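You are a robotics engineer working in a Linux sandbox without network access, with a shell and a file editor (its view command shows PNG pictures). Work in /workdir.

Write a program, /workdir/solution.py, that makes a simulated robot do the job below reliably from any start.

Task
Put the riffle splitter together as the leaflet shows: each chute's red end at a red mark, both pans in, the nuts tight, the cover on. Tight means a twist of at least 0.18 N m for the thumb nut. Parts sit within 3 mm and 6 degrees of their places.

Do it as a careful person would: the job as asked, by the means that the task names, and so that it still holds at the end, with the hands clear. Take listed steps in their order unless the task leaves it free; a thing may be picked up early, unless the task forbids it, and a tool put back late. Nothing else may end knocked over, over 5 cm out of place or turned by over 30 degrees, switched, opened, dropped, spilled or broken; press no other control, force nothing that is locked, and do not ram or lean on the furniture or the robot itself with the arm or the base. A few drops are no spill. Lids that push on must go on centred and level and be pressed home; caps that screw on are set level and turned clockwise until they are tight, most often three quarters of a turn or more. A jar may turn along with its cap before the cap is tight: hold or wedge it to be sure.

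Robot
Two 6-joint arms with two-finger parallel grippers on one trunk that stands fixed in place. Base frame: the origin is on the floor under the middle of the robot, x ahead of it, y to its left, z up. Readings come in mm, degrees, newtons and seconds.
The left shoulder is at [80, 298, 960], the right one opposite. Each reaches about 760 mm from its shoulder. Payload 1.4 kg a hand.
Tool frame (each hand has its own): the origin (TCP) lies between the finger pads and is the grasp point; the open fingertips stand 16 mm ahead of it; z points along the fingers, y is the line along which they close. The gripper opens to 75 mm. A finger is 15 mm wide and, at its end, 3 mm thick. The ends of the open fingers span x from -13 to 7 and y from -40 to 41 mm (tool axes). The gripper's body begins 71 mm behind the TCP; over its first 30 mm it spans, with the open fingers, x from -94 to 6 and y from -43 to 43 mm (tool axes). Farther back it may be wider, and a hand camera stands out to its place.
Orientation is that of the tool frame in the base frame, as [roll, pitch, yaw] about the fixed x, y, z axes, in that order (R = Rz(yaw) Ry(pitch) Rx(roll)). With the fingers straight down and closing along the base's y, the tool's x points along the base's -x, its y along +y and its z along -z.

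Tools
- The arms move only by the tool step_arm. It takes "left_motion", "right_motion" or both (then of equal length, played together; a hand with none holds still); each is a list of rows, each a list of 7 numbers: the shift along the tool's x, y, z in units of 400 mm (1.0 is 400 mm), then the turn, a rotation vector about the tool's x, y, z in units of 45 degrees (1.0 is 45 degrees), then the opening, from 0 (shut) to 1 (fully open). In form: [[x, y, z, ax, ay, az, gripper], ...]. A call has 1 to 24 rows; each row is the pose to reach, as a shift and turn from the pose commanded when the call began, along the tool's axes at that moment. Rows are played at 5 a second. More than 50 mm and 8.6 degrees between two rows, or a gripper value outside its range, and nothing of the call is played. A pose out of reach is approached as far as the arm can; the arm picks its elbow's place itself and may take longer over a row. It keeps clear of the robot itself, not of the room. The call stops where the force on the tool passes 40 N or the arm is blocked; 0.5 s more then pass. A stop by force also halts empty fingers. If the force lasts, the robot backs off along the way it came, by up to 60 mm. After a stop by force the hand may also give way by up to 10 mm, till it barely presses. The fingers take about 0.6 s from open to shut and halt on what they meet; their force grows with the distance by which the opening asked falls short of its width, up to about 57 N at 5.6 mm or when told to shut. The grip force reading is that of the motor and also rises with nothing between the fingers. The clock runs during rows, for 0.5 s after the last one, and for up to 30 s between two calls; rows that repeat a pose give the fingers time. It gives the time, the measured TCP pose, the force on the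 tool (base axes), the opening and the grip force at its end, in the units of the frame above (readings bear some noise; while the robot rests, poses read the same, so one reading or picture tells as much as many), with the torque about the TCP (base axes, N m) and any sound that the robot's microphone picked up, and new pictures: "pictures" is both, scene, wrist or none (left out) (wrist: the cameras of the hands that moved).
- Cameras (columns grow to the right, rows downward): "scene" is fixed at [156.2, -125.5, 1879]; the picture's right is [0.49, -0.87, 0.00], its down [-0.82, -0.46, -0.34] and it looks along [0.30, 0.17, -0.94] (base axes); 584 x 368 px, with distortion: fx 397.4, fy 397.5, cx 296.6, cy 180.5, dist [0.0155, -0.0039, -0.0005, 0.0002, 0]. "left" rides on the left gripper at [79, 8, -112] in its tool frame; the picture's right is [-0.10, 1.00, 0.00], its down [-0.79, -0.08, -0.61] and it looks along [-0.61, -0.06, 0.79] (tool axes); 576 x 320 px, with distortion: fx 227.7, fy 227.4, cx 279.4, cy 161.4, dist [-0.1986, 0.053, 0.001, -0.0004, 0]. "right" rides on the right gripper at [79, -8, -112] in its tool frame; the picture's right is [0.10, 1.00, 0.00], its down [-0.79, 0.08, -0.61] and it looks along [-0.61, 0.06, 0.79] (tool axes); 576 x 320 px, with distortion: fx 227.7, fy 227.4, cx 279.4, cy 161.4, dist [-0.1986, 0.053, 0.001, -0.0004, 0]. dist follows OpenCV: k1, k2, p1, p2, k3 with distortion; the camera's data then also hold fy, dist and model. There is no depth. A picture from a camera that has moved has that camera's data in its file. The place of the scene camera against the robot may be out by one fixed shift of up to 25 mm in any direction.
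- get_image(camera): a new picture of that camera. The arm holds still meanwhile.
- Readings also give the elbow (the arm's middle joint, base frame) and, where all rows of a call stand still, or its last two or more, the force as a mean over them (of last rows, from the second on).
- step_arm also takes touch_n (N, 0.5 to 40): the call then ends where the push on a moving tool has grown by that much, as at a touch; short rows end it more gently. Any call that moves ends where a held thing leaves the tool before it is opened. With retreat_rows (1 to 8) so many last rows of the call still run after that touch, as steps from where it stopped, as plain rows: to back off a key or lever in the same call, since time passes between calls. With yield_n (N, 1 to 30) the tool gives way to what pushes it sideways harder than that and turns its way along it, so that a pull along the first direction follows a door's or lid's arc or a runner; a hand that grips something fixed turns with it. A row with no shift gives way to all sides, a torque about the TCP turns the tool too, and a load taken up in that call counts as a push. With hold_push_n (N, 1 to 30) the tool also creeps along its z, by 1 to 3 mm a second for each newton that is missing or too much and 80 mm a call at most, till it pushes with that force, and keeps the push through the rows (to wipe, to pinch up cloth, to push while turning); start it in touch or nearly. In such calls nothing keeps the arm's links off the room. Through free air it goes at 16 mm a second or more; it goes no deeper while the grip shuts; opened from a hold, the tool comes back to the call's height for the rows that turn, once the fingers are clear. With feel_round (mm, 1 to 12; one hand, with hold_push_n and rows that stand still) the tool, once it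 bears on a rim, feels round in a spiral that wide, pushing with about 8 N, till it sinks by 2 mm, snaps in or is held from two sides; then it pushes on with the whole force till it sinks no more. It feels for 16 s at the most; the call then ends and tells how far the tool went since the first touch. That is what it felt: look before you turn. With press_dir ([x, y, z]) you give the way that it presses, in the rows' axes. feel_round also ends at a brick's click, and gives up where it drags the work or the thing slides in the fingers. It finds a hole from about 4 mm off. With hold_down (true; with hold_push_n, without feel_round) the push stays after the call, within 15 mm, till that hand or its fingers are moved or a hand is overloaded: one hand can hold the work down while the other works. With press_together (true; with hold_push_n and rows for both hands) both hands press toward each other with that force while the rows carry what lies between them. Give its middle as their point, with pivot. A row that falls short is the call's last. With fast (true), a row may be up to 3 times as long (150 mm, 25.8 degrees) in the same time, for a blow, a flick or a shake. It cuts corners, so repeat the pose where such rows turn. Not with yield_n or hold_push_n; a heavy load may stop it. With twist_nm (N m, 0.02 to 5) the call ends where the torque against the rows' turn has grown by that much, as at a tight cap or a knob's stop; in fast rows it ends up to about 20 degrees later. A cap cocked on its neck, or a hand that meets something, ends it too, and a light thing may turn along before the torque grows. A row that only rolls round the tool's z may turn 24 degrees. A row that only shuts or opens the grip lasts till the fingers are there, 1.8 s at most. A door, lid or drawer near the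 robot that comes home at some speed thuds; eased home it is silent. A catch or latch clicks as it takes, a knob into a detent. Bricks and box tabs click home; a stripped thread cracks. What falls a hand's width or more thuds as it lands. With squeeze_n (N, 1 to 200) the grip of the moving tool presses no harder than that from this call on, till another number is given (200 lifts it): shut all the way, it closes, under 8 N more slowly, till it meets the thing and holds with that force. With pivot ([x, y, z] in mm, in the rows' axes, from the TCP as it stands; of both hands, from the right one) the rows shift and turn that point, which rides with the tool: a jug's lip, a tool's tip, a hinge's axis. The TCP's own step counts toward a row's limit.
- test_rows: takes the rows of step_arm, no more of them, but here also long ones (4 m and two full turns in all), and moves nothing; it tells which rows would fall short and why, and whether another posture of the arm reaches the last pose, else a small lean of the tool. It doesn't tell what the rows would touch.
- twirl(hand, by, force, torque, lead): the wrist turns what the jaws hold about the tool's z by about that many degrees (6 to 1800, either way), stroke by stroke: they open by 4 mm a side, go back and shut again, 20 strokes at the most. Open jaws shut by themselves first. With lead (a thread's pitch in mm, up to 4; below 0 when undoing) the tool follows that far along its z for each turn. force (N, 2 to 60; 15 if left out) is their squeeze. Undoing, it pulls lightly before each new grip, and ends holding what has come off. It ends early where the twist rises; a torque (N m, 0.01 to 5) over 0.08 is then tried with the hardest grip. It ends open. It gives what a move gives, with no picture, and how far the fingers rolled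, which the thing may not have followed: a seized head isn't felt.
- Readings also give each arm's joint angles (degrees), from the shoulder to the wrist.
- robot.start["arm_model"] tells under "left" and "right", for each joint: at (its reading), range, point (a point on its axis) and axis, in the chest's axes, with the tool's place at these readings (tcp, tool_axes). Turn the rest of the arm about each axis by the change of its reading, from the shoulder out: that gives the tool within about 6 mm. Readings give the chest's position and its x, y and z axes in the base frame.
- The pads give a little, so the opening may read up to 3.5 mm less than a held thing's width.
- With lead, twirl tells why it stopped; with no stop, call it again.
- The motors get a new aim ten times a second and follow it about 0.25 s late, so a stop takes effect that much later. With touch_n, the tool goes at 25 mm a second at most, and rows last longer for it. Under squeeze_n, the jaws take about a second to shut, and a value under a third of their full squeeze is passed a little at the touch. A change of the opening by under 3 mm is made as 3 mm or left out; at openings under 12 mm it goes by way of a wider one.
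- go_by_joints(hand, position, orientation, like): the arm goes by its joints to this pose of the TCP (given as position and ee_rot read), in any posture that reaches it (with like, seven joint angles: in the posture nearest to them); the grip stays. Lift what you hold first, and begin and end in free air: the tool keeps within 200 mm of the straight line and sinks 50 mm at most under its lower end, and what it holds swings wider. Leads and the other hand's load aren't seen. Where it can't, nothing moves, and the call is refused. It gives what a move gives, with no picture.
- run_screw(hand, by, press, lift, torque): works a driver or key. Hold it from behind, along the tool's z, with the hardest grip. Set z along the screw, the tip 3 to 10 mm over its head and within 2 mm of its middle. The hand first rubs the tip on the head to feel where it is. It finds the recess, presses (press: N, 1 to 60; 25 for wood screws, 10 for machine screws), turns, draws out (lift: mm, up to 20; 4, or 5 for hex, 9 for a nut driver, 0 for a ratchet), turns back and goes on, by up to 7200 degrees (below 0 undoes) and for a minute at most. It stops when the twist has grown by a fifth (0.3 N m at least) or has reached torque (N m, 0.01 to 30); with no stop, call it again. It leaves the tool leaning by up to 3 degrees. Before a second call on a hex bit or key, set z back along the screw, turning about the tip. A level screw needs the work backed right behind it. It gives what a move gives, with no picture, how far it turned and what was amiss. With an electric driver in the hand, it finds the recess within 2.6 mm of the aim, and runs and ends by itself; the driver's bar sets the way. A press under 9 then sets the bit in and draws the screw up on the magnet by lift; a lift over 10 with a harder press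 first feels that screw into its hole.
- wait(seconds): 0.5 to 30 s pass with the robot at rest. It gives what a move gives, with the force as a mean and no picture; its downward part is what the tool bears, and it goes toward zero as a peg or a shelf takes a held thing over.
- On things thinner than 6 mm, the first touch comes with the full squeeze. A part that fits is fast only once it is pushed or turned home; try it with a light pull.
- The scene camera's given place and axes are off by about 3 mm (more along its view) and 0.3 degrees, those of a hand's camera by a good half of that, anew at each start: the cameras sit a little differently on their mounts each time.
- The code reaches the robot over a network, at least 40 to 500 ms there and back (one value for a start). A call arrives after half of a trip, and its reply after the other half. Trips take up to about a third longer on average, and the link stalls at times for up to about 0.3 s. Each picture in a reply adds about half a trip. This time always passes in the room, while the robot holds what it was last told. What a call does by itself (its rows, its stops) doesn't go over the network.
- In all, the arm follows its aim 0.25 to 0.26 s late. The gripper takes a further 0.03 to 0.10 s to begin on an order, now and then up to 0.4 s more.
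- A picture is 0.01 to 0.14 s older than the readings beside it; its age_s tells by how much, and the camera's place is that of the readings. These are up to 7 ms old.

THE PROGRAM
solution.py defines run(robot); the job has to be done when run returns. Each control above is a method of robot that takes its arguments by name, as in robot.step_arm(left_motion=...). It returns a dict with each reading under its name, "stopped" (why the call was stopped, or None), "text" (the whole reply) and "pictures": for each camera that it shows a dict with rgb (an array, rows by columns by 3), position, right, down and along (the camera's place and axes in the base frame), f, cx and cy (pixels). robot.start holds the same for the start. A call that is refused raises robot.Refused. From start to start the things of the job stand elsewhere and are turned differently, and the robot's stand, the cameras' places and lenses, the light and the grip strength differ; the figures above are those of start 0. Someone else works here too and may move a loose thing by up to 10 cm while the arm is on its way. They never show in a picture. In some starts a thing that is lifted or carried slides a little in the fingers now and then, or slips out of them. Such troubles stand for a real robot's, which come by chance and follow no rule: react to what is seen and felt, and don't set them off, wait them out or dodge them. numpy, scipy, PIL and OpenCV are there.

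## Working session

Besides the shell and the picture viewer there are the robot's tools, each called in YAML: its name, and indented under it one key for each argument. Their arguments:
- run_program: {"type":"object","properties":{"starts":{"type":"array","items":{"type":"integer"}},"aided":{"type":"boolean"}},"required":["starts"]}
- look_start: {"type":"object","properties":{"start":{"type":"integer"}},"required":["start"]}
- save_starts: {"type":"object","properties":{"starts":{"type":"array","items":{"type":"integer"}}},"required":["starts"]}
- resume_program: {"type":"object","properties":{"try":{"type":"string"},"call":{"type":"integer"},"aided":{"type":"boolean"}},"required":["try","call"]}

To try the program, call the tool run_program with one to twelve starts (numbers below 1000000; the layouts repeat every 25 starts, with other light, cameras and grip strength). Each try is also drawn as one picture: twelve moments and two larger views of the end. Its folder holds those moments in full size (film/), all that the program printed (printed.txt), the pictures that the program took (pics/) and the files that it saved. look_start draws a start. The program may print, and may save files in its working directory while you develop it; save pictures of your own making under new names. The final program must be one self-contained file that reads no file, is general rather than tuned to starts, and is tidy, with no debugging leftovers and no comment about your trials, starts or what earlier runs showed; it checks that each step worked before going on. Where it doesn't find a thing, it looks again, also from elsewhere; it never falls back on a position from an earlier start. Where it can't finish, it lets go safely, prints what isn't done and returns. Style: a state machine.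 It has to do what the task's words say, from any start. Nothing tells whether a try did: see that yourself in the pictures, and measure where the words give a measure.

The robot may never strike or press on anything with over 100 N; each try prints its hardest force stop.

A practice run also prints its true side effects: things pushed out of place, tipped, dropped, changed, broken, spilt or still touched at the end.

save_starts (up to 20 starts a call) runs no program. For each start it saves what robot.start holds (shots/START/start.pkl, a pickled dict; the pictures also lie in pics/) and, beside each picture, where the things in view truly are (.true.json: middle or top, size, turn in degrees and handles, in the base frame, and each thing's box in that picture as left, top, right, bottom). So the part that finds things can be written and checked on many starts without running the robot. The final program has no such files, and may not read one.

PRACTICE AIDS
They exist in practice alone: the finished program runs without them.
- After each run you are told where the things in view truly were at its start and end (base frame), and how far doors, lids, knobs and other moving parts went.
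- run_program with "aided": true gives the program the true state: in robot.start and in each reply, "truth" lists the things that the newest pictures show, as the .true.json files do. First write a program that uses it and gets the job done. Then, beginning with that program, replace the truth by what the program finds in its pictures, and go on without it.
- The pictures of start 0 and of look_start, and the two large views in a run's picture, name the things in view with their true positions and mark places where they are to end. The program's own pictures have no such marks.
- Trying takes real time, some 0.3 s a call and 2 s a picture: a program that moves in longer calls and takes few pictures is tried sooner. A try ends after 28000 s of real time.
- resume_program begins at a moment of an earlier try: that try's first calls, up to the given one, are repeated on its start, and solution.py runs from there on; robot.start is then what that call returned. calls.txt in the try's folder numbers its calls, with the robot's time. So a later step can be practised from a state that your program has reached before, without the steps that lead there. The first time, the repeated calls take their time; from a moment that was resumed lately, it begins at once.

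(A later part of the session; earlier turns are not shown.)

```bash
cd /workdir; cat src/f_belief.py src/f_find.py
```

```text
# ---------------------------------------------------------------- what is known, and how well
# One Kalman filter holds the bench's height, each arm's hidden errors and the pose of each part.
# Its coordinates are those of the base frame, but with z = 0 on the bench top.

BENCH_HEIGHT = 740.0                  # first guess
OFFSETS, DRIFT, MOUNT = slice(0, 6), slice(6, 12), slice(12, 18)
DRIFT_SIGMA = np.array([.2, .25, .3, .3, .3, .3])
BACKLASH = np.array([.15, .05, .05, .05, .11, .11])
BLOOM = 1.0                           # pixels by which a black outline may seem wider or narrower all round


class Limb:
    """The hidden errors of one arm and its camera."""

    def __init__(self, belief, sign, mount):
        self.belief, self.sign, self.given_mount = belief, sign, mount
        self.errors = np.zeros(18)
        self.index = belief.grow(spread(*[2.5] * 6, *DRIFT_SIGMA, 1.3, 1.3, 2.8, .2, .2, .2))
        self.q, self.slack = np.zeros(6), np.zeros(6)
        belief.limbs.append(self)

    def read(self, q, heading):
        """Takes in new joint readings, reached in the directions of heading."""
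        keep = np.exp(-np.linalg.norm(q - self.q) / 30)
        self.slack = np.clip(self.slack - heading * np.abs(q - self.q), -BACKLASH, BACKLASH)
        self.q = q
        self.errors[DRIFT] *= keep
        self.belief.loosen(self.index[DRIFT], spread(*DRIFT_SIGMA) * (1 - keep ** 2), keep)

    def hidden(self):
        """True joint angles less their readings."""
        return self.errors[OFFSETS] + self.errors[DRIFT] + self.slack

    def mount(self):
        return self.given_mount @ shift(*self.errors[MOUNT][:3]) @ turn(self.errors[MOUNT][3:])

    def where(self, q=None):
        return shift(z=-self.belief.height) @ chain(self.sign, (self.q if q is None else q) + self.hidden())[0]

    def joints(self, pose):
        """The readings at which the tool truly has this pose."""
        return joints_for(self.sign, shift(z=self.belief.height) @ pose) - self.hidden()

    def placed(self):
        """The tool's pose, and its twist for each entry of the state."""
        T, axes, points = chain(self.sign, self.q + self.hidden())
        rates = np.zeros((6, len(self.belief.cov)))
        rates[2, 0] = -1
        rates[:, self.index[OFFSETS]] = rates[:, self.index[DRIFT]] = twists(axes, points - self.belief.height * EZ)
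        return shift(z=-self.belief.height) @ T, rates

    def camera(self):
        T, rates = self.placed()
        T = T @ self.mount()
        rates[:, self.index[MOUNT]] = body_twists(T)
        return T, rates


def image_normals(view, local, points, tangents, outs):
    """Pixels of edge points, their outward normals in the picture, and how squarely each edge is seen."""
    seen = apply(local, points)
    pixels = view.project(seen)
    along = view.project(seen + tangents @ local[:3, :3].T) - pixels
    normals = unit(along[:, ::-1] * [1, -1])
    outward = np.sum((view.project(seen + outs @ local[:3, :3].T) - pixels) * normals, 1)
    return pixels, np.where(outward[:, None] < 0, -normals, normals), np.linalg.norm(along, axis=1) * seen[:, 2] / view.lens[0, 0]


class Part:
    """A part with its pose on its holder: the bench (None), a limb or another part."""
    masked = True

    def __init__(self, belief, kind, pose, cov, holder=None):
        self.belief, self.kind = belief, kind
        self.shape = SHAPES.get('toppled' if kind == 'chute' and tilt_of(pose) > 45 else kind)
        self.holder, self.pose = holder, pose
        self.index = belief.grow(cov) if cov is not None else None
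        self.match = self.shown = 0
        self.seat = self.source = None

    def where(self):
        return self.holder.where() @ self.pose if self.holder else self.pose

    def placed(self):
        T, rates = self.holder.placed() if self.holder else (np.eye(4), np.zeros((6, len(self.belief.cov))))
        T = T @ self.pose
        if self.index is not None:
            rates[:, self.index] = body_twists(T)
        return T, rates

    def put(self, holder, where, cov):
        self.holder, self.pose = holder, inv(holder.where()) @ where if holder else where
        self.belief.loosen(self.index, cov, 0)

    def unsettle(self, cov):
        """Adds doubt that is given along the bench's axes."""
        pose = self.where()
        self.belief.loosen(self.index, about(inv(pose) @ shift(*apply(pose, self.shape.middle)), cov))

    def edges(self, view, camera):
        """The edge points that the camera sees: their places on the part, normals in the picture and kinds."""
        local = inv(camera) @ self.where()
        eye = inv(local)[:3, 3]
        points, tangents, outs, materials, kinds = self.shape.outline(eye, np.clip(np.linalg.norm(eye) / 40, 3, 9))
        pixels, normals, square = image_normals(view, local, points, tangents, outs)
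        keep = (apply(local, points)[:, 2] > 30) & view.open_at(pixels) & (square > 0.2)
        points, pixels, normals, materials, kinds = (a[keep] for a in (points, pixels, normals, materials, kinds))
        if not len(points):
            return points, normals, kinds
        seen = apply(local, points)
        rays = np.vstack([unit(seen), view.rays(pixels + 2.2 * normals), view.rays(pixels - 1.2 * normals)])
        depth, material = (a.reshape(3, -1) for a in self.belief.cast(camera, rays, self.belief.parts))
        far, border = np.linalg.norm(seen, axis=1), kinds < 0
        kinds = np.where(border, np.where(materials == BLACK, DARK, HUE), kinds)
        plain = (material[1] != materials) & (material[2] == materials) & ((kinds == DARK) | (BLUENESS[material[1]] > 0))
        keep = (depth[0] > far - 3) & (depth[1] > far - 12) & (plain | ~border)
        flip = (kinds == HUE) & (BLUENESS[materials] < BLUENESS[material[1]])
        return points[keep], np.where(flip[:, None], -normals, normals)[keep], kinds[keep]

    def support(self, view, camera):
        """For each colour that the part brings into the picture, the share of its pixels that do show it."""
        seen = apply(inv(camera) @ self.where(), self.shape.skin)
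        pixels = view.project(seen[seen[:, 2] > 0.5 * np.linalg.norm(seen, axis=1)]).clip(0, view.size)
        if len(pixels) < len(seen) / 3:
            return {}
        pixels = np.stack(np.meshgrid(*np.linspace(pixels.min(0), pixels.max(0), 44).T), -1)
        shown, area = view.material_at(pixels).ravel(), np.prod(pixels[1, 1] - pixels[0, 0])
        rays, others = view.rays(pixels), [part for part in self.belief.parts if part is not self]
        (behind, plain), (depth, own) = (self.belief.cast(camera, rays, parts) for parts in (others, [self]))
        counts = (depth < behind) & (shown != NOTHING) & (plain != NOTHING) & (COLOUR[own] != COLOUR[plain])
        chosen = {colour: counts & (COLOUR[own] == colour) for colour in (BLUE, STEEL, RED)}
        return {colour: float(np.mean(COLOUR[shown[these]] == colour)) for colour, these in chosen.items()
                if these.sum() * area > (14 if colour == RED else 60)}


class Fingers(Part):
    """The open fingers' outline, which tells how the camera sits on the hand."""
    masked = False

    def __init__(self, limb, width):
        super().__init__(limb.belief, 'fingers', np.eye(4), None, limb)
        lines = (((6, 2.9, 12), (6, 6.65, -9), 1), ((6, 9.2, -17), (6, 17.9, -38), 1), ((-15.2, 0, 8), (-36.6, 0, -25), -1))
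        self.lines = np.array([[(point + width / 2 * EY) * flip, unit(np.subtract(b, a)) * flip, out * EY * flip]
                               for a, b, out in lines for point in np.linspace(a, b, 9) for flip in (1, np.array([1, -1, 1]))])

    def edges(self, view, camera):
        normals = image_normals(view, inv(camera) @ self.where(), *self.lines.transpose(1, 0, 2))[1]
        return self.lines[:, 0], normals, np.full(len(normals), DARK)


class Belief:
    def __init__(self, height):
        self.height, self.cov = height, spread(20)
        self.limbs, self.parts, self.walls, self.unknown = [], [], [], []

    def grow(self, cov):
        old = len(self.cov)
        self.cov = block_diag(self.cov, cov)
        return np.arange(old, len(self.cov))

    def loosen(self, index, cov, keep=1.0):
        self.cov[index] *= keep
        self.cov[:, index] *= keep
        self.cov[np.ix_(index, index)] += cov

    def add(self, kind, pose, cov):
        self.parts.append(Part(self, kind, pose, cov))
        return self.parts[-1]

    def save(self):
        return (self.height, [limb.errors.copy() for limb in self.limbs], [(part, part.pose) for part in self.parts],
                self.cov.copy())

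    def restore(self, saved, change=None):
        self.height, self.cov, self.parts = saved[0], saved[3].copy(), [part for part, _ in saved[2]]
        change = np.zeros(len(self.cov)) if change is None else change
        self.height += change[0]
        for limb, errors in zip(self.limbs, saved[1]):
            limb.errors = errors + change[limb.index]
        for part, pose in saved[2]:
            part.pose = pose @ shift(*change[part.index[:3]]) @ turn(change[part.index[3:]])

    def cast(self, camera, rays, parts):
        """Depth and material along rays of the camera, with these parts on the bench."""
        down = -rays @ camera[2, :3]
        depth = np.where(down > 0.05, camera[2, 3] / np.maximum(down, 0.05) + 2, np.inf)
        material = np.where(down > 0.05, BENCH, NOTHING)
        for shape, pose in self.walls + [(part.shape, part.where()) for part in parts]:
            local = inv(camera) @ pose
            near = np.flatnonzero(np.linalg.norm(np.cross(rays, apply(local, shape.middle)), axis=1) < shape.radius)
            if len(near):
                d, m = shape.cast(inv(local)[:3, 3], rays[near] @ local[:3, :3])
                front = d < depth[near]
                depth[near[front]], material[near[front]] = d[front], m[front]
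        return depth, material

    @staticmethod
    def rows(view, camera, part, points, normals):
        """Where points of a part fall in the picture, and how their shifts along normals depend on the state."""
        pose, rates = part.placed()
        world = apply(pose, points)
        seen = apply(inv(camera[0]), world)
        pull = np.einsum('ni,nij->nj', normals, view.slopes(seen)) @ camera[0][:3, :3].T
        return view.project(seen), np.c_[pull, np.cross(world, pull) * np.radians(1)], rates - camera[1]

    def align(self, view, limb, frame):
        """Brings the frame's blue roughly onto the blue of a picture, from farther off than its edges would be found."""
        pixels = np.stack(np.meshgrid(*[np.arange(0., size, 4) for size in view.size]), -1)
        blue = cv2.copyMakeBorder(np.float32([0, 1, -1, -1, -1, 0])[view.material_at(pixels)], *[25] * 4, cv2.BORDER_CONSTANT)
        for _ in range(2):
            camera = limb.camera()
            drawn = self.cast(camera[0], view.rays(pixels), [frame])[1].reshape(pixels.shape[:2]) == BLUE
            scores = cv2.matchTemplate(blue, drawn.astype(np.float32), cv2.TM_CCORR)
            miss = 4.0 * (np.array(cv2.minMaxLoc(scores)[3]) - 25)
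            _, rows, rates = self.rows(view, camera, frame, np.tile([-30, 0, 20], (2, 1)), np.eye(2))
            rows = rows @ rates
            gain = self.cov @ rows.T @ np.linalg.inv(rows @ self.cov @ rows.T + spread(2, 2))
            self.restore(self.save(), gain @ miss)

    def leap(self, view, limb, parts):
        """Tries a grid of the three changes of state that move the picture most; gives the best and the doubt left."""
        camera, rates, fits = limb.camera(), [], []
        for part in parts:
            points, normals, kinds = part.edges(view, camera[0])
            if len(points) >= 4:
                pixels, rows, twist = self.rows(view, camera, part, points, normals)
                rates.append(rows @ twist)
                fits.append(view.responses(pixels, normals, kinds, 22, part.masked)[1])
        if sum(map(len, rates)) < 12:
            return np.zeros(len(self.cov)), self.cov
        rates, fits = np.vstack(rates), gaussian_filter1d(np.sqrt(np.vstack(fits).clip(0, 0.4)), 1.5, axis=1)
        power, patterns = (a[..., -3:] for a in np.linalg.eigh(rates @ self.cov @ rates.T))
        ways = self.cov @ rates.T @ patterns / np.sqrt(power)
        moves = rates @ ways
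        counts = np.clip(np.percentile(np.abs(moves), 85, axis=0) * 3.6, 1, 14).astype(int)
        grid = corners_of(*[np.linspace(-4, 4, 2 * count + 1) for count in counts])
        at = (2 * grid @ moves.T + fits.shape[1] / 2).astype(int).clip(0, fits.shape[1] - 1)
        scores = fits[np.arange(len(fits)), at].sum(1) - 0.05 * np.sqrt(len(fits)) * np.sum(grid ** 2, axis=1)
        return ways @ grid[scores.argmax()], self.cov - ways * (1 - (0.9 / counts) ** 2) @ ways.T

    def observe(self, view, limb, parts, rounds=4):
        """Fits the state to the edges of these parts in one picture; each part notes how well it matched."""
        saved, prior = self.save(), self.cov.copy()
        change, rough = self.leap(view, limb, parts)
        self.restore(saved, change)
        cov = rough
        for step in range(rounds):
            found, camera = [], limb.camera()
            for part in parts:
                points, normals, kinds = part.edges(view, camera[0])
                part.shown, part.match = len(points), 0.0
                if len(points) < 4:
                    continue
                pixels, rows, rates = self.rows(view, camera, part, points, normals)
                wide, tight = (np.sqrt(np.sum(rows @ (rates @ c @ rates.T) * rows, 1).clip(0)) for c in (rough, cov))
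                sigma = np.maximum(np.minimum(wide, 14) * 0.5 ** step, 2 * tight.clip(0.5, 7))
                offset, strength = view.find_edges(pixels, normals, kinds, sigma, part.masked)
                weight = np.clip(strength / 0.25, 0, 1) ** 2 * (strength > 0.06)
                part.match = float(np.mean((strength > 0.08) & (np.abs(offset) < 1.5)))
                found.append((part, points, normals, pixels + offset[:, None] * normals, weight, sigma, kinds == DARK))
            for _ in range(3):
                info, drive, camera = np.zeros_like(prior), np.zeros(len(prior)), limb.camera()
                for part, points, normals, goals, weight, sigma, dark in found:
                    pixels, rows, rates = self.rows(view, camera, part, points, normals)
                    miss = np.sum((goals - pixels) * normals, 1)
                    w = weight / (1 + (miss / (0.8 * sigma)) ** 2) ** 2 / (1.0 + (0.5 * sigma) ** 2)
                    weighted = rows.T * w - np.outer(rows.T @ (w * dark), w * dark) / (w @ dark + BLOOM ** -2)
                    info += rates.T @ (weighted @ rows) @ rates
                    drive += rates.T @ (weighted @ miss)
                cov = np.linalg.solve(np.eye(len(prior)) + prior @ info, prior)
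                change = cov @ (drive + info @ change)
                self.restore(saved, change)
        self.cov = (cov + cov.T) / 2
        return found




# ---------------------------------------------------------------- finding things
# Pictures are laid onto a grid on the bench top. A part shows there by the outline of its top.

CELL, CORNER, CELLS = 2.0, np.array([100.0, -850.0]), (425, 850)
GROUND = np.c_[np.indices(CELLS).reshape(2, -1).T * CELL + CORNER, np.zeros(np.prod(CELLS))]
ON_BENCH, TUMBLED = spread(2.5, 2.5, .1, .1, .1, 3), spread(2.5, 2.5, .6, 1.2, 1.2, 3)
GREY_SHARE = dict(chute=0.33, nut=0.68, pan=0.88, hopper=0.85, cover=0.92)     # of a part's pixels, at the least
RED_SHARE = 0.42

# A way to rest: the part's pose under the middle of its top, that top's outline and height, the materials
# that may show at the point anchor of the top, and the turns to try. Points in a plane are complex numbers.
Rest = namedtuple('Rest', 'pose outline height materials anchor yaws')


def oblong(x, y):
    """Points on a rectangle, and the doubled angles of their normals."""
    t, u = (np.linspace(-0.85, 0.85, int(np.clip(size / 4, 2, 8))) for size in (x, y))
    return np.r_[t * x + 1j * y, t * x - 1j * y, 1j * u * y + x, 1j * u * y - x], np.repeat([-1, 1], [2 * len(t), 2 * len(u)])


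def circle(radius):
    ring = np.exp(2j * np.pi * np.arange(16) / 16)
    return radius * ring, ring ** 2


def lying(kind, turned, step=5):
    """The rest of a box-like part that has been turned over."""
    corners = apply(turned, [SHAPES[kind].low, SHAPES[kind].high])
    x, y, z = np.abs(corners[1] - corners[0]) / 2
    return Rest(shift(*(z * EZ - corners.mean(0))) @ turned, oblong(x, y), 2 * z, (STEEL, BLACK), 0, np.arange(0, 360, step))


HALF_TURN = np.arange(-90, 90, 2.5)
UPRIGHT = dict(chute=Rest(SAME, oblong(25.5, 6.5), 50, (RED,), 22, np.arange(0, 360, 5)),
               pan=Rest(SAME, oblong(29, 86.4), 42, (STEEL, BLACK), 0, HALF_TURN),
               hopper=Rest(SAME, oblong(45, 93), 46, (STEEL, BLACK), 45, np.arange(0, 360, 2.5)),
               cover=Rest(SAME, oblong(47, 95), 9.5, (STEEL, BLACK), 0, HALF_TURN),
               nut=Rest(SAME, circle(13), 14, (BLACK,), 0, [0]))
TOPPLED = dict(chute=[lying('chute', turned) for turned in (rx(90), ry(90), ry(-90))],
               pan=[lying('pan', turned, 2.5) for turned in (ry(90), rx(180))], hopper=[], cover=[], nut=[])


class Overview:
    """A picture as seen from straight above: the material in each cell, and the direction of its edges."""

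    def __init__(self, view, camera):
        self.eye = camera[:3, 3]
        seen = apply(inv(camera), GROUND)
        far = np.linalg.norm(seen, axis=1)
        pixels = view.project(seen).clip(-9, 1e4).reshape(*CELLS, 2)
        steep = (seen[:, 2] > 0.5 * far) & (self.eye[2] > 0.42 * far)
        self.materials = view.material_at(pixels) * (steep.reshape(CELLS) & view.open_at(pixels))
        colours = np.log(view.sample(cv2.GaussianBlur(view.rgb, (0, 0), 0.6), pixels) + 8)
        slope = sum(way * cv2.Sobel(colours, -1, *order, scale=1 / 8) for way, order in ((1, (0, 1)), (1j, (1, 0))))
        field = np.mean(slope * slope, axis=2) * (self.materials != NOTHING)
        field /= np.abs(field) + 0.03 ** 2
        self.field = cv2.GaussianBlur(field.real, (0, 0), 0.7) + 1j * cv2.GaussianBlur(field.imag, (0, 0), 0.7)

    def outlines(self, rest, cells, level):
        """Poses of a part that has its anchor in one of these cells, best outline first, each with its score."""
        scale = self.eye[2] / (self.eye[2] - rest.height - level)
        points, normals = rest.outline
        scores = []
        for spin in np.exp(1j * np.radians(rest.yaws)):
            offsets = (points - rest.anchor) * spin * scale / CELL
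            offsets = (offsets.real.round() * CELLS[1] + offsets.imag.round()).astype(int)
            found = self.field.take(cells[:, None] + offsets, mode='clip') * np.conj(normals * spin ** 2).astype(np.complex64)
            scores.append((found.real - 0.5 * np.abs(found.imag)).clip(-0.1).mean(1))
        scores, places = np.array(scores), self.eye[:2] + (GROUND[cells, :2] - self.eye[:2]) / scale
        while scores.size and scores.max() > (0.3 if len(rest.yaws) > 1 else 0.42):
            i, j = np.unravel_index(scores.argmax(), scores.shape)
            yield scores[i, j], flat(*places[j], level, rest.yaws[i]) @ shift(-rest.anchor) @ rest.pose
            scores[np.ix_(np.abs(wrap(np.array(rest.yaws) - rest.yaws[i])) < 12, np.linalg.norm(places - places[j], axis=1) < 12)] = 0


def largest_patch(mask, closing):
    """Centre, half sizes and turn of the rectangle round the largest patch of cells; the turn is within 45 degrees."""
    mask = cv2.morphologyEx(mask.astype(np.uint8), cv2.MORPH_OPEN, np.ones((3, 3)))
    count, labels, stats, _ = cv2.connectedComponentsWithStats(cv2.morphologyEx(mask, cv2.MORPH_CLOSE, np.ones((closing, closing))))
    if count < 2:
        return None
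    points = GROUND[labels.ravel() == 1 + stats[1:, cv2.CC_STAT_AREA].argmax(), :2]
    centre, size, angle = cv2.minAreaRect(points.astype(np.float32))
    yaw = wrap(angle, 90)
    return flat(*centre, 0, yaw), np.array(size if abs(wrap(angle - yaw, 180)) < 45 else size[::-1]) / 2


class Bench:
    """The bench top as far as it has been seen; walls are taken to stand behind it and at its right end."""

    def __init__(self):
        self.seen, self.bare = np.zeros(CELLS), np.zeros(CELLS)
        self.pose, self.half = SAME, np.zeros(2)

    def add(self, overview):
        self.seen += overview.materials != NOTHING
        self.bare += overview.materials == BENCH
        self.pose, self.half = largest_patch(self.bare > 0.4 * self.seen, 9) or (self.pose, self.half)

    def inside(self, points):
        """How far each point lies from the nearest edge."""
        return (self.half - np.abs(apply(inv(self.pose), points)[..., :2])).min(-1)

    def walls(self):
        s, (x, y) = Shape(5000), self.half
        s.box((x, x + 200), (-y - 200, y + 900), (0, 900), NOTHING, False)
        s.box((-x - 900, x), (-y - 200, -y), (0, 900), NOTHING, False)
        return s, self.pose

    def leaflet(self, frame):
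        """The leaflet, whose foot hides the bench behind the frame."""
        xs, ys = np.linspace(5, 100, 14), np.linspace(-200, 200, 28)
        outside, inside = (np.vstack([corners_of(-k * np.array([3, 9]), ys, (0,)),
                                      corners_of(xs, np.outer((1, -1), 211 + k * np.array([3, 9])).ravel(), (0,))]) for k in (1, -1))
        points, signs = np.vstack([outside, inside]), np.repeat([1, -1], len(inside))
        places = apply(frame, corners_of(np.arange(100, 260, 2), np.arange(-150, 150, 4), (0,)))
        best = []
        for yaw in yaw_of(self.pose) + np.arange(-9, 9.1, 1.5):
            cells = (((places[:, None] + apply(rz(yaw), points))[..., :2] - CORNER) / CELL).round().astype(int)
            scores = (self.bare > 0).take(cells @ (CELLS[1], 1), mode='clip') @ signs
            best.append((scores.max(), *places[scores.argmax()], yaw))
        return SHAPES['leaflet'], flat(*max(best)[1:])


def backing(part, view, camera):
    """For each colour of a part that is in view, its support as a multiple of what is convincing."""
    return {colour: share / (RED_SHARE if colour == RED else GREY_SHARE[part.kind])
            for colour, share in part.support(view, camera).items()}


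def plausible(part, view, camera):
    shares = backing(part, view, camera)
    return min(shares.values(), default=0) > 0.6 and (RED in shares or part.kind != 'chute')


def openness(belief, view, camera, pose):
    """Over 1 if a chute at pose shows an open top, by its thin rims or by an uneven look; None if that top is not in view."""
    points, normals, kinds = Part(belief, 'chute', pose, None).edges(view, camera)
    rims, local = kinds == RIDGE, inv(camera) @ pose
    if rims.sum() < 12:
        return None
    tries = (view.project(apply(local, points[rims] + y * EY)) for y in (-2, -1, 0, 1, 2))
    shown = max(np.mean(view.find_edges(pixels, normals[rims], kinds[rims], np.ones(len(pixels)), True)[1] > 0.08) for pixels in tries)
    inside = view.project(apply(local, corners_of(np.linspace(-21, 15, 19), np.linspace(-4, 4, 5), (50,))))
    dark, bright = np.percentile(view.sample(view.light, inside[view.open_at(inside)][None]).mean(-1) + 5, (6, 94))
    return shown / 0.8 + np.log(bright / dark) / 1.2


def guesses(belief, bench, camera, overview, rest, level):
    """Scored poses for a part that rests in this way on something level, where nothing known accounts for the picture."""
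    lattice = np.zeros(CELLS, bool)
    step = len(rest.materials)
    lattice[::step, ::step] = True
    fitting = np.isin(overview.materials, rest.materials)
    hidden = (overview.materials == NOTHING) & (cv2.dilate(fitting.astype(np.uint8), np.ones((31, 31))) > 0)
    cells = np.flatnonzero(lattice & (fitting | hidden & (np.abs(rest.outline[0]).max() > 60)))
    scale = 1 - (rest.height + level) / overview.eye[2]
    cells = cells[bench.inside(overview.eye + (GROUND[cells] - overview.eye) * scale) > -10]
    expected = belief.cast(camera, unit(apply(inv(camera), GROUND[cells])), belief.parts)[1]
    return overview.outlines(rest, cells[~np.isin(expected, rest.materials)], level)


def prove(belief, view, limb, kind, pose, cov, least):
    """Adds and returns a part near pose, if its edges match at least that well and its colours do not speak against it."""
    saved = belief.save()
    part = belief.add(kind, pose, cov)
    belief.observe(view, limb, [part])
    shares = backing(part, view, limb.camera()[0])
    note('try', kind, pose[:3, 3].round(), part.shown, round(part.match, 2), round(least, 2), np.array(list(shares.values())))  # DEV
    if part.shown >= 10 and part.match > least and min(shares.values(), default=2) > 1 and (RED in shares or kind != 'chute'):
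        return part
    belief.restore(saved)


def detect(belief, bench, view, limb, overview, kind, rests, level=0.0):
    """Adds the parts of a kind that the picture shows and that are not yet known; returns them."""
    camera, added = limb.camera()[0], []
    options = [(*guess, rest) for rest in rests
               for guess in islice(guesses(belief, bench, camera, overview, rest, level), 6 * COUNTS[kind] + 4)]
    for score, pose, rest in sorted(options, key=lambda option: -option[0]):
        others = belief.walls[1:] + [(part.shape, part.where()) for part in belief.parts]
        if sum(part.kind == kind for part in belief.parts) == COUNTS[kind]:
            break
        if clearance([(SHAPES[kind], shift(z=1) @ pose)], others, 0) > -3 and plausible(Part(belief, kind, pose, None), view, camera):
            doubt = about(inv(rest.pose), ON_BENCH if rest is UPRIGHT[kind] else TUMBLED)
            added.append(prove(belief, view, limb, kind, pose, doubt, max(0.4, 0.9 - score)))
    return list(filter(None, added))
```

```bash
cd /workdir; cat src/a_geo.py src/c_parts.py src/g_grips.py; cat dev.py devlog.py solution.py
```

```text
from collections import Counter, defaultdict, namedtuple
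from contextlib import suppress
from enum import Enum
from itertools import islice, product, takewhile

import cv2
import numpy as np
from scipy.linalg import block_diag
from scipy.ndimage import gaussian_filter1d
from scipy.sparse.csgraph import dijkstra
from scipy.spatial.transform import Rotation

# ---------------------------------------------------------------- geometry
# Lengths are in mm, angles in degrees; a pose is a 4 x 4 matrix.

EX, EY, EZ = np.eye(3)
SAME = np.eye(4)


def unit(v):
    v = np.asarray(v, float)
    return v / np.maximum(np.linalg.norm(v, axis=-1, keepdims=True), 1e-9)


def shift(x=0.0, y=0.0, z=0.0):
    T = np.eye(4)
    T[:3, 3] = x, y, z
    return T


def turn(vector):
    T = np.eye(4)
    T[:3, :3] = cv2.Rodrigues(np.radians(np.asarray(vector, float)))[0]
    return T


def rx(angle):
    return turn(EX * angle)


def ry(angle):
    return turn(EY * angle)


def rz(angle):
    return turn(EZ * angle)


def inv(T):
    U = np.eye(4)
    U[:3, :3] = T[:3, :3].T
    U[:3, 3] = -T[:3, :3].T @ T[:3, 3]
    return U


def apply(T, points):
    return np.asarray(points, float) @ T[:3, :3].T + T[:3, 3]


def rotvec(T):
    return Rotation.from_matrix(T[:3, :3]).as_rotvec(degrees=True)


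def nudge(T, d):
    """T shifted by d[:3] and turned about its own origin by d[3:], both along the outer axes."""
    U = turn(d[3:]) @ T
    U[:3, 3] = T[:3, 3] + d[:3]
    return U


def gap(A, B):
    """The nudge that takes A to B."""
    return np.r_[B[:3, 3] - A[:3, 3], rotvec(B @ inv(A))]


def yaw_of(T):
    return float(np.degrees(np.arctan2(T[1, 0] - T[0, 1], T[0, 0] + T[1, 1])))


def tilt_of(T):
    return float(np.degrees(np.arccos(np.clip(T[2, 2], -1, 1))))


def wrap(angle, period=360.0):
    return (angle + period / 2) % period - period / 2


def flat(x, y, z, yaw):
    return shift(x, y, z) @ rz(yaw)


def skew(v):
    return np.array([[0, -v[2], v[1]], [v[2], 0, -v[0]], [-v[1], v[0], 0.0]])


def lever(source, target):
    """Matrix that re-expresses a nudge about the point source as one about the point target."""
    M = np.eye(6)
    M[:3, 3:] = -skew(np.asarray(target) - source) * np.radians(1)
    return M


def spread(*sigmas):
    return np.diag(np.square(np.array(sigmas, float)))


def about(T, cov):
    """Covariance along a part's own axes of a small motion that is given at the pose T on that part."""
    M = block_diag(T[:3, :3], T[:3, :3])
    M = lever(T[:3, 3], np.zeros(3)) @ M
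    return M @ cov @ M.T


def corners_of(xs, ys, zs):
    return np.array([(x, y, z) for x in xs for y in ys for z in zs], float)

# ---------------------------------------------------------------- the parts
# Each part has its origin in the middle of its underside, z up. The frame, the pans, the hopper and
# the cover are long in y; a chute is long in x, with its red end toward +x.

COUNTS = dict(hopper=1, cover=1, pan=2, chute=10, nut=2)
PLATE_TOP, RIM_TOP, SLOT_FLOOR, RAIL_TOP, SHELF_TOP, STUD_TOP = 7.4, 15.5, 62.0, 92.5, 113.3, 131.0
SLOT_PITCH, BAY_X, STUD_Y = 18.03, 61.2, 128.3
CHUTE_END, PAN_END, PLUG = 26.0, 87.0, (42, 90)   # half lengths, and half sizes of the cover's plug
NUT_SEAT, NUT_LOOSE, COVER_SEAT = 117.4, 123.3, 151.3
FLIP = shift(z=25) @ ry(90) @ rz(180) @ shift(z=-25)    # swaps a chute's open top and its red end, which look much alike


def frame_shape():
    s = Shape()
    s.box((-100, 100), (-142, 142), (6.6, PLATE_TOP), BLUE)
    s.box((-30, 30), (-89.2, 89.2), (SLOT_FLOOR - 1, SLOT_FLOOR), STEEL)
    for k in (1, -1):
        s.box((-29.3, 29.3), (k * 89.2, k * 94.4), (PLATE_TOP, SHELF_TOP), BLUE)
        s.box((-15.9, 15.9), (k * 94.4, k * 142.3), (SHELF_TOP - 7, SHELF_TOP), BLUE)
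        s.box((k * 93, k * 97), (-93, 93), (PLATE_TOP, RIM_TOP), BLUE)
        s.box((-93, 93), (k * 89, k * 93), (PLATE_TOP, RIM_TOP), BLUE, False)
        s.rod((0, k * STUD_Y, SHELF_TOP), (0, k * STUD_Y, STUD_TOP), 3.3, STEEL)
        s.rod((0, k * STUD_Y, 8), (0, k * STUD_Y, 107), 5, STEEL, False)
        inner, outer, low = k * 27, k * 29.1, 86.2
        s.box((inner, outer), (-89.2, 89.2), (low, RAIL_TOP), STEEL, False)
        for y in k * SLOT_PITCH * np.arange(4.5, -4, -2):
            for end in (1, -1):
                s.mark((inner, y + end * 5.8, RAIL_TOP), (outer, y + end * 5.8, RAIL_TOP), end * EY, EZ)
                s.mark((outer, y + end * 5.8, low), (outer, y + end * 5.8, RAIL_TOP), end * EY, k * EX)
            s.mark((inner, y - 4, RAIL_TOP), (inner, y + 4, RAIL_TOP), -k * EX, EZ)
            s.mark((outer, y - 4, low), (outer, y + 4, low), -EZ, k * EX)
    for y in SLOT_PITCH * np.arange(-4, 5):
        s.box((-27, 27), (y - .8, y + .8), (SLOT_FLOOR, 92), STEEL, False)
        s.rim((-24, y, 92), (24, y, 92))
    return s


def chute_shape():
    s = Shape()
    s.box((-25.9, 25.9), (-7.3, 7.3), (0, 50), STEEL, LOWER)
    s.box((18.5, 26), (-5.75, 5.75), (42.5, 50.1), RED, False)
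    for k in (1, -1):
        s.rim((-24, k * 6.45, 50), (16, k * 6.45, 50))
        s.mark((19, k * 5.75, 50), (25.5, k * 5.75, 50), k * EY, EZ)
    s.mark((18.5, -4.5, 50), (18.5, 4.5, 50), -EX, EZ)
    s.mark((25.8, -4.5, 50), (25.8, 4.5, 50), EX, EZ)
    s.rim((-25.1, -4.5, 50), (-25.1, 4.5, 50))
    return s


def toppled_shape():
    """A chute that may lie any way up: a plain box, with a red patch on each of the faces that meet at the red corner."""
    s = Shape()
    s.box((-25.5, 25.5), (-7.3, 7.3), (-.5, 50.5), STEEL)
    s.box((18.2, 25.6), (-5.75, 5.75), (43.2, 50.6), RED, False)
    for T in (SAME, FLIP):
        for a, b, out in (((19, 5.75), (25, 5.75), EY), ((19, -5.75), (25, -5.75), -EY), ((18.2, -4.5), (18.2, 4.5), -EX)):
            s.mark(*apply(T, [(*a, 50.5), (*b, 50.5)]), T[:3, :3] @ out, T[:3, 2])
    return s


def pan_shape():
    s = Shape()
    s.tub((26.5, 85.8), (29.6, PAN_END), (0, 42), 1.2, LOWER)
    s.box((-26.5, 26.5), (-85.8, 85.8), (0, 1), STEEL, False)
    s.rims_round(29, 86.4, 42, RIM)
    return s


def hopper_shape():
    s = Shape()
    s.tub((26.3, 94), (46.1, 94.2), (0, 37.5), 2, LOWER)
    s.tub((46.1, 94.2), (46.1, 94.2), (37.5, 46), 2, False)
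    for k in (1, -1):
        s.box((-15.5, 15.5), (k * 94, k * 142), (0, 3.8), STEEL)
    s.rims_round(45.1, 93.2, 46, RIDGE)
    return s


def cover_shape():
    s = Shape()
    s.box((-47, 47), (-95, 95), (9, 9.5), STEEL)
    s.rod((0, 0, 20.4), (0, 0, 33), 12.4, BLACK)
    s.rod((0, 0, 9.5), (0, 0, 20.4), 6, BLACK, False)
    s.box((-PLUG[0], PLUG[0]), (-PLUG[1], PLUG[1]), (0, 9), STEEL, False)
    return s


def nut_shape():
    s = Shape()
    s.rod((0, 0, 6), (0, 0, 16), 13, BLACK)
    s.rod((0, 0, 0), (0, 0, 6), 7, BLACK, False)
    return s


def leaflet_shape():
    """The leaflet leans back; its origin is the middle of its foot."""
    s = Shape(60)
    s.block([(x, y, z) for z, near in ((0, 0), (280, 101)) for x, y in ((near, -210), (110, -210), (110, 210), (near, 210))],
            STEEL, False)
    return s


SHAPES = dict(frame=frame_shape(), chute=chute_shape(), pan=pan_shape(), hopper=hopper_shape(), cover=cover_shape(),
              nut=nut_shape(), leaflet=leaflet_shape(), toppled=toppled_shape())


def lift(shape, pose):
    """The height of the highest corner of a part's underside."""
    return apply(pose, corners_of(*zip(shape.low[:2], shape.high[:2]), (0,)))[:, 2].max()


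def finger_corners(width, side):
    """Corners of a finger's hull in the tool frame."""
    steps = ((16, -3, 3), (-10, -27, 7.6), (-40, -55, 19.6), (-55, -94, 25), (-71, -94, 25))
    return np.array([(x, side * (width / 2 + y), z) for z, back, thick in steps for x in (6, back) for y in (0, thick)])


def finger_shape(side):
    s = Shape(7)
    steps = ((16, -8, 3), (-12.5, -29, 7.3), (-40, -55, 18.7), (-58, -94, 20))
    rings = [[(6.5, 0, z), (back, 0, z), (back, side * thick, z), (6.5, side * thick, z)] for z, back, thick in steps]
    for lower, upper in zip(rings, rings[1:]):
        s.block(lower + upper, BLACK, False)
    return s


def palm_shape():
    """The gripper's body and the wrist, with some room to spare."""
    s = Shape(14)
    s.box((-97, 8), (-45, 45), (-104, -53), BLACK, False)
    s.rod((-44, 0, -104), (-44, 0, -205), 38, BLACK, False)
    return s


def camera_shape(sign):
    s = Shape(12)
    s.box((69, 105), (9 * sign - 18, 9 * sign + 18), (-140, -102), BLACK, False)
    s.rod((-10, 0, -122), (72, 0, -122), 11, BLACK, False)
    return s


FINGERS = {side: finger_shape(side) for side in (1, -1)}
CAMERAS = {sign: camera_shape(sign) for sign in (1, -1)}
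PALM = palm_shape()


def hand_pieces(sign, tool, width):
    return ([(FINGERS[side], tool @ shift(y=side * width / 2)) for side in (1, -1)]
            + [(PALM, tool), (CAMERAS[sign], tool)])

# ---------------------------------------------------------------- ways to hold each part
# A grip is the tool's pose on the part, the width between the pads, the opening to come with, a cost, whether it will
# do for fitting the part or only for moving it about the bench, and by how much the fingers push it aside as they close.

Grip = namedtuple('Grip', 'pose width opening cost fitting aside', defaults=[0.0])
FINGERTIP = 16.0


def hold(tip, yaw, lean, roll=0.0):
    """Tool pose with the middle of the fingertips at tip; a lean points the fingers away from the camera."""
    return shift(*tip) @ rz(yaw) @ rx(roll) @ ry(-lean) @ DOWN @ shift(z=-FINGERTIP)


def both_ways(grips):
    return grips + [grip._replace(pose=rz(180) @ grip.pose) for grip in grips]


def chute_grips():
    leans = (-55, -45, -30, -15, 0, 10, 20, 30, 38, 45, 55)
    faces = [Grip(hold((x, 0, 36 + abs(lean) / 8), 0, lean), 14.5, opening, abs(lean - 10) / 30 + abs(x) / 15 + (opening < 30) / 2, True)
             for lean in leans for x in (0, -12) for opening in (34, 26)]
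    ends = [Grip(hold((0, 0, 36 + abs(lean) / 8), 90, lean), 52, 68, 1 + abs(lean) / 30, False) for lean in leans]
    on_end = [Grip(shift(z=25) @ ry(way) @ hold((0, 0, 10 + lean / 8), 0, lean), 14.5, 34, 1 + lean / 40, False)
              for way in (90, -90) for lean in (0, 15, 30, 42)]
    on_side = [Grip(shift(z=25) @ rx(90) @ hold((0, 0, lean / 8 - 4), yaw, lean), 51.5, 68, 1 + lean / 40, False)
               for yaw in range(0, 360, 90) for lean in (0, 15, 30, 42)]
    return both_ways(faces + ends + on_end + on_side)


def pan_grips():
    leans = (0, 8, 15, 22, 30, 38, 45, 52)
    ends = [Grip(hold((x, y, 24), 0, lean), 2, 22, lean / 60 + abs(x) / 30, True)
            for lean in leans for x in (-12, 0, 10, 16) for y in (86.2, -86.2)]
    sides = [Grip(hold((x, y, 24), 90, lean, np.sign(x) * 3.4), 2, 22, 0.5 + lean / 60 + abs(y) / 100, False)
             for lean in leans for x in (27.7, -27.7) for y in (-60, -30, 0, 30, 60)]
    return both_ways(ends + sides)


def hopper_grips():
    return both_ways([Grip(hold((x, y, 24), 0, lean), 2, 22, abs(lean - 10) / 40 + abs(x) / 30, True)
                      for lean in (0, 10, 18, 26, 34) for x in (0, -12) for y in (93.1, -93.1)])


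def round_hold(low, yaw, lean):
    """Tool pose on an upright knob, with the fingertips down to the height low."""
    return rz(yaw) @ hold((lean / 10, 0, low + lean / 8), 0, lean)


def round_grips(low, width):
    return [Grip(round_hold(low, yaw, lean), width, width + 18, abs(lean - 10) / 40, True)
            for lean in (0, 10, 20, 28, 35, 41, 46, 50) for yaw in range(0, 360, 15)]


def nut_grips():
    """Besides the plain ones, grips that fetch a nut from the end of the reach or from beside something."""
    return round_grips(4, 26) + [
        Grip(hold((lean / 10, 0, 4 + lean / 8 + abs(roll) / 14), yaw, lean, roll) @ shift(y=aside), 26, 35 + 2 * abs(aside),
             1.5 + (roll / 8) ** 2 + abs(aside) / 10, False, aside)
        for lean in (30, 38, 43, 47, 50) for yaw in range(-24, 25, 6) for roll in (-14, -7, 0, 7, 14) for aside in (-7, 0, 7)]


GRIPS = dict(chute=chute_grips(), pan=pan_grips(), hopper=hopper_grips(), nut=nut_grips(), cover=round_grips(18, 25))
import os; os.environ["OPENBLAS_NUM_THREADS"]="1"
import glob, pickle, sys, time, json, os
for _f in sorted(glob.glob('/workdir/src/*.py')): exec(compile(open(_f).read(), _f, 'exec'))
np.set_printoptions(precision=2, suppress=True, linewidth=200)
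def cam_of(pic):
    T=np.eye(4); T[:3,:3]=Rotation.from_matrix(np.array([pic['right'],pic['down'],pic['along']]).T).as_matrix(); T[:3,3]=pic['position']; return T
def tool_of(rep,side):
    T=np.eye(4); T[:3,:3]=Rotation.from_euler('xyz',rep[side+'_ee_rot'],degrees=True).as_matrix(); T[:3,3]=rep[side+'_position']; return T
SIGN=dict(left=1,right=-1)
def qof(r,side): return joints_for(SIGN[side],tool_of(r,side))
def new_belief(r0):
    B=Belief(740.)
    for side in SIGN:
        Limb(B,SIGN[side],inv(tool_of(r0,side))@cam_of(r0['pictures'][side]))
    return B
def draw(B,view,limb,found=None,sc=2,parts=None):
    im=cv2.resize((255*(view.rgb/255)**.75).clip(0,255).astype(np.uint8),None,fx=sc,fy=sc,interpolation=cv2.INTER_CUBIC)
    cam=limb.camera()[0]
    def dot(p,c,r=1.0): cv2.circle(im,tuple(np.round(((p+.5)*sc-.5)*16).astype(int)),int(16*r),c,-1,cv2.LINE_AA,4)
    if found is None:
        for part in parts or B.parts:
            pts,n,k=part.edges(view,cam)
            for p in view.project(apply(inv(cam)@part.where(),pts)): dot(p,(0,255,0))
    for part,pts,n,goals,w,sig,*_ in found or []:
        px=view.project(apply(inv(cam)@part.where(),pts)); m=np.sum((goals-px)*n,1)
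        for p,g,ww,mm in zip(px,goals,w,m):
            dot(p,(0,255,0) if ww>0 and abs(mm)<1 else (255,255,0) if ww>0 else (255,0,255))
    return im
KIND={'splitter frame':'frame','chute':'chute','catch pan':'pan','hopper':'hopper','dust cover':'cover','thumb nut':'nut'}
def truth_parts(start):
    out={}
    for f in glob.glob(f'/workdir/shots/{start%25}/pics/*.true.json'):
        for t in json.load(open(f))['things']:
            if t['name'] in KIND: out[(KIND[t['name']],*t['centre'][:2])]=t['yaw']
    return [(k,flat(x,y,0,(yaw+90 if k=='chute' else wrap(yaw+90,180)))) for (k,x,y),yaw in out.items()]
def ortho(v,T,pose,xs,ys,z,res):
    X,Y=np.meshgrid(np.arange(xs[1],xs[0],-res),np.arange(ys[1],ys[0],-res),indexing='ij')
    P=apply(inv(T)@pose,np.c_[X.ravel(),Y.ravel(),np.full(X.size,z)]); px=v.project(P).reshape(*X.shape,2)
    im=cv2.remap(v.rgb.astype(np.float32),px.astype(np.float32),None,cv2.INTER_CUBIC)
    return (255*(im.clip(0,255)/255)**.75).astype(np.uint8)
def grid(im,xs,ys,res,step=10):
    im=im.copy()
    for x in range(int(np.ceil(xs[0]/step))*step,int(xs[1])+1,step):
        r=int(round((xs[1]-x)/res)); cv2.line(im,(0,r),(12,r),(0,255,0),1); cv2.putText(im,str(x),(14,r+4),0,.4,(0,255,0),1)
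        for y in range(int(np.ceil(ys[0]/step))*step,int(ys[1])+1,step): cv2.circle(im,(int(round((ys[1]-y)/res)),r),1,(0,255,0),-1)
    for y in range(int(np.ceil(ys[0]/step))*step,int(ys[1])+1,step):
        c=int(round((ys[1]-y)/res)); cv2.putText(im,str(y),(c-12,im.shape[0]-4),0,.4,(0,255,0),1)
    return im
ROOM=pickle.load(open('/workdir/tmp/room.pkl','rb'))
def room_of(st):
    r=ROOM[st%25]; F=[T for k,T in truth_parts(st) if k=='frame'][0]
    w=Shape(2000); w.box((r['back'],r['back']+100),(-900,900),(0,900),NOTHING,False); w.box((0,900),(r['right']-100,r['right']),(0,900),NOTHING,False)
    return w, flat(r['leaf'] or r['back']-140,F[1,3],0,0)
def load_pic(f):
    from PIL import Image
    p=json.load(open(f[:-4]+'.json')); p['rgb']=np.array(Image.open(f).convert('RGB')); p.setdefault('f',p.get('fx')); return p
PAL=np.array([(0,0,0),(40,80,255),(190,190,190),(0,255,0),(130,80,30),(255,0,0)],np.uint8)
def mount_of(st,side):
    r0=pickle.load(open(f'/workdir/shots/{st%25}/start.pkl','rb')); return inv(tool_of(r0,side))@cam_of(r0['pictures'][side])
# dev-only: a robot wrapper that logs, and overlays of every observation
class Logged:
    def __init__(self, robot):
        self.r=robot; self.start=robot.start; self.Refused=robot.Refused; self.n=0; self.t=0; self.clock=robot.start['clock']; self.last=robot.start
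        self.tape=open('tape.pkl','wb'); pickle.dump(dict(robot.start),self.tape)
    def __getattr__(self, name):
        f=getattr(self.r,name)
        def call(**k):
            t=time.time(); rep=f(**k); self.t+=time.time()-t; self.n+=1; self.clock=rep.get('clock',self.clock); self.last=rep
            pickle.dump({a:(b if a!='pictures' or not b else {c:{**p,'rgb':None} for c,p in b.items()}) for a,b in rep.items() if a!='truth'},self.tape); self.tape.flush()
            if rep.get('stopped'): note('STOPPED',rep['stopped'][:90])
            for key in rep:
                if key not in self.start and key not in ('stopped','text','pictures') and 'mean' not in key and 'allow a turn' not in key and key!='taken' and not key.lstrip().startswith('stop'): note('KEY',key,str(rep[key])[:90])
            return rep
        return call
LOG=open(os.environ.get('DEVLOG','log.txt'),'w'); ROB=[None]; SHOT=[0]; T0=time.time(); OBS=os.environ.get('DEVOBS','obs')
def note(*a):
    print(f'[{ROB[0].n} {ROB[0].clock:.0f}s {time.time()-T0:.0f}r]' if ROB[0] else '',*[np.round(x,2) if isinstance(x,(np.ndarray,float)) else x for x in a],file=LOG,flush=True)
def snap(B,view,limb,found,tag=''):
    os.makedirs(OBS,exist_ok=True); SHOT[0]+=1
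    im=draw(B,view,limb,found)[::-1,::-1,::-1].copy(); cv2.putText(im,f'{SHOT[0]} {tag}',(5,25),0,.8,(0,255,255),2)
    cv2.imwrite(f'{OBS}/{SHOT[0]:03d}.jpg',im,[1,85])
    note('pic',SHOT[0],tag,' '.join(f'{p.kind[:2]}:{p.shown}/{p.match:.2f}' for p,*_ in found))
def which_start():
    return int(os.getcwd().split('start')[-1].split('_')[0])
def dump_state(E,name='state.pkl'):
    pickle.dump(dict(parts=[(p.kind,p.where()) for p in E.belief.parts],bench=(E.bench.pose,E.bench.half),errors=[a.errors for a in E.arms],height=E.belief.height,leaflet=E.belief.walls[1][1],label=E.label_votes,seen=E.bench.seen.astype(np.uint8),bare=E.bench.bare.astype(np.uint8)),open(name,'wb'))
def dump_job(J,state):
    """State at the start of each state, so that a try can be resumed there."""
    if state.name not in ('CHOOSE','TAKE','FIT','TIGHTEN','SEARCH','PUSH','RECOVER','INSPECT','SET_DOWN'): return
    os.makedirs('states',exist_ok=True)
    shared={id(s):('shape',k) for k,s in SHAPES.items()}; shared[id(J.robot)]=('robot',)
    class P(pickle.Pickler):
        def persistent_id(self,o): return shared.get(id(o))
        def reducer_override(self,o):
            if isinstance(o,type) and o.__name__ in OWN: return str,('@'+o.__name__,)
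            if type(o).__name__ in OWN and not isinstance(o,type):
                if isinstance(o,tuple): return list,(['@'+type(o).__name__,*o],)
                return dict,(),None,None,iter([('@',type(o).__name__),*[(k,v) for k,v in vars(o).items() if k not in('picture','reply')]])
            return NotImplemented
    try:
        tight=J.tight; J.tight=[J.belief.parts.index(n) for n in tight if n in J.belief.parts]; fails=J.failures; J.failures=Counter()
        with open(f'states/{ROB[0].n:04d}_{state.name}.pkl','wb') as f: P(f).dump(J)
    except Exception as e: note('dump failed',repr(e))
    J.tight=tight; J.failures=fails
OWN={'Job','Belief','Arm','Part','Bench','Shape','Seat','Move','Grip'}
def load_job(path,robot):
    class U(pickle.Unpickler):
        def persistent_load(self,p): return SHAPES[p[1]] if p[0]=='shape' else robot
    seen={}
    def fix(o):
        if id(o) in seen: return seen[id(o)][0]
        if isinstance(o,dict) and '@' in o:
            n=object.__new__(globals()[o['@']]); seen[id(o)]=n,o
            for k,v in o.items():
                if k!='@': setattr(n,k,fix(v))
            return n
        if isinstance(o,list) and o and isinstance(o[0],str) and o[0][0]=='@': n=globals()[o[0][1:]](*map(fix,o[1:]))
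        elif type(o) in (list,tuple): n=type(o)(map(fix,o))
        else: return o
        seen[id(o)]=n,o; return n
    J=fix(U(open(path,'rb')).load()); J.tight={J.belief.parts[i] for i in J.tight}
    for a in J.arms: a.picture=None
    return J
exec(open('/workdir/dev.py').read()); exec(open('/workdir/devlog.py').read())
def run(robot):
    robot=ROB[0]=Logged(robot); J=Job(robot)
    try: J.run()
    except Exception:
        import traceback; note('CRASH',traceback.format_exc()); print('CRASH')
    dump_state(J)
```

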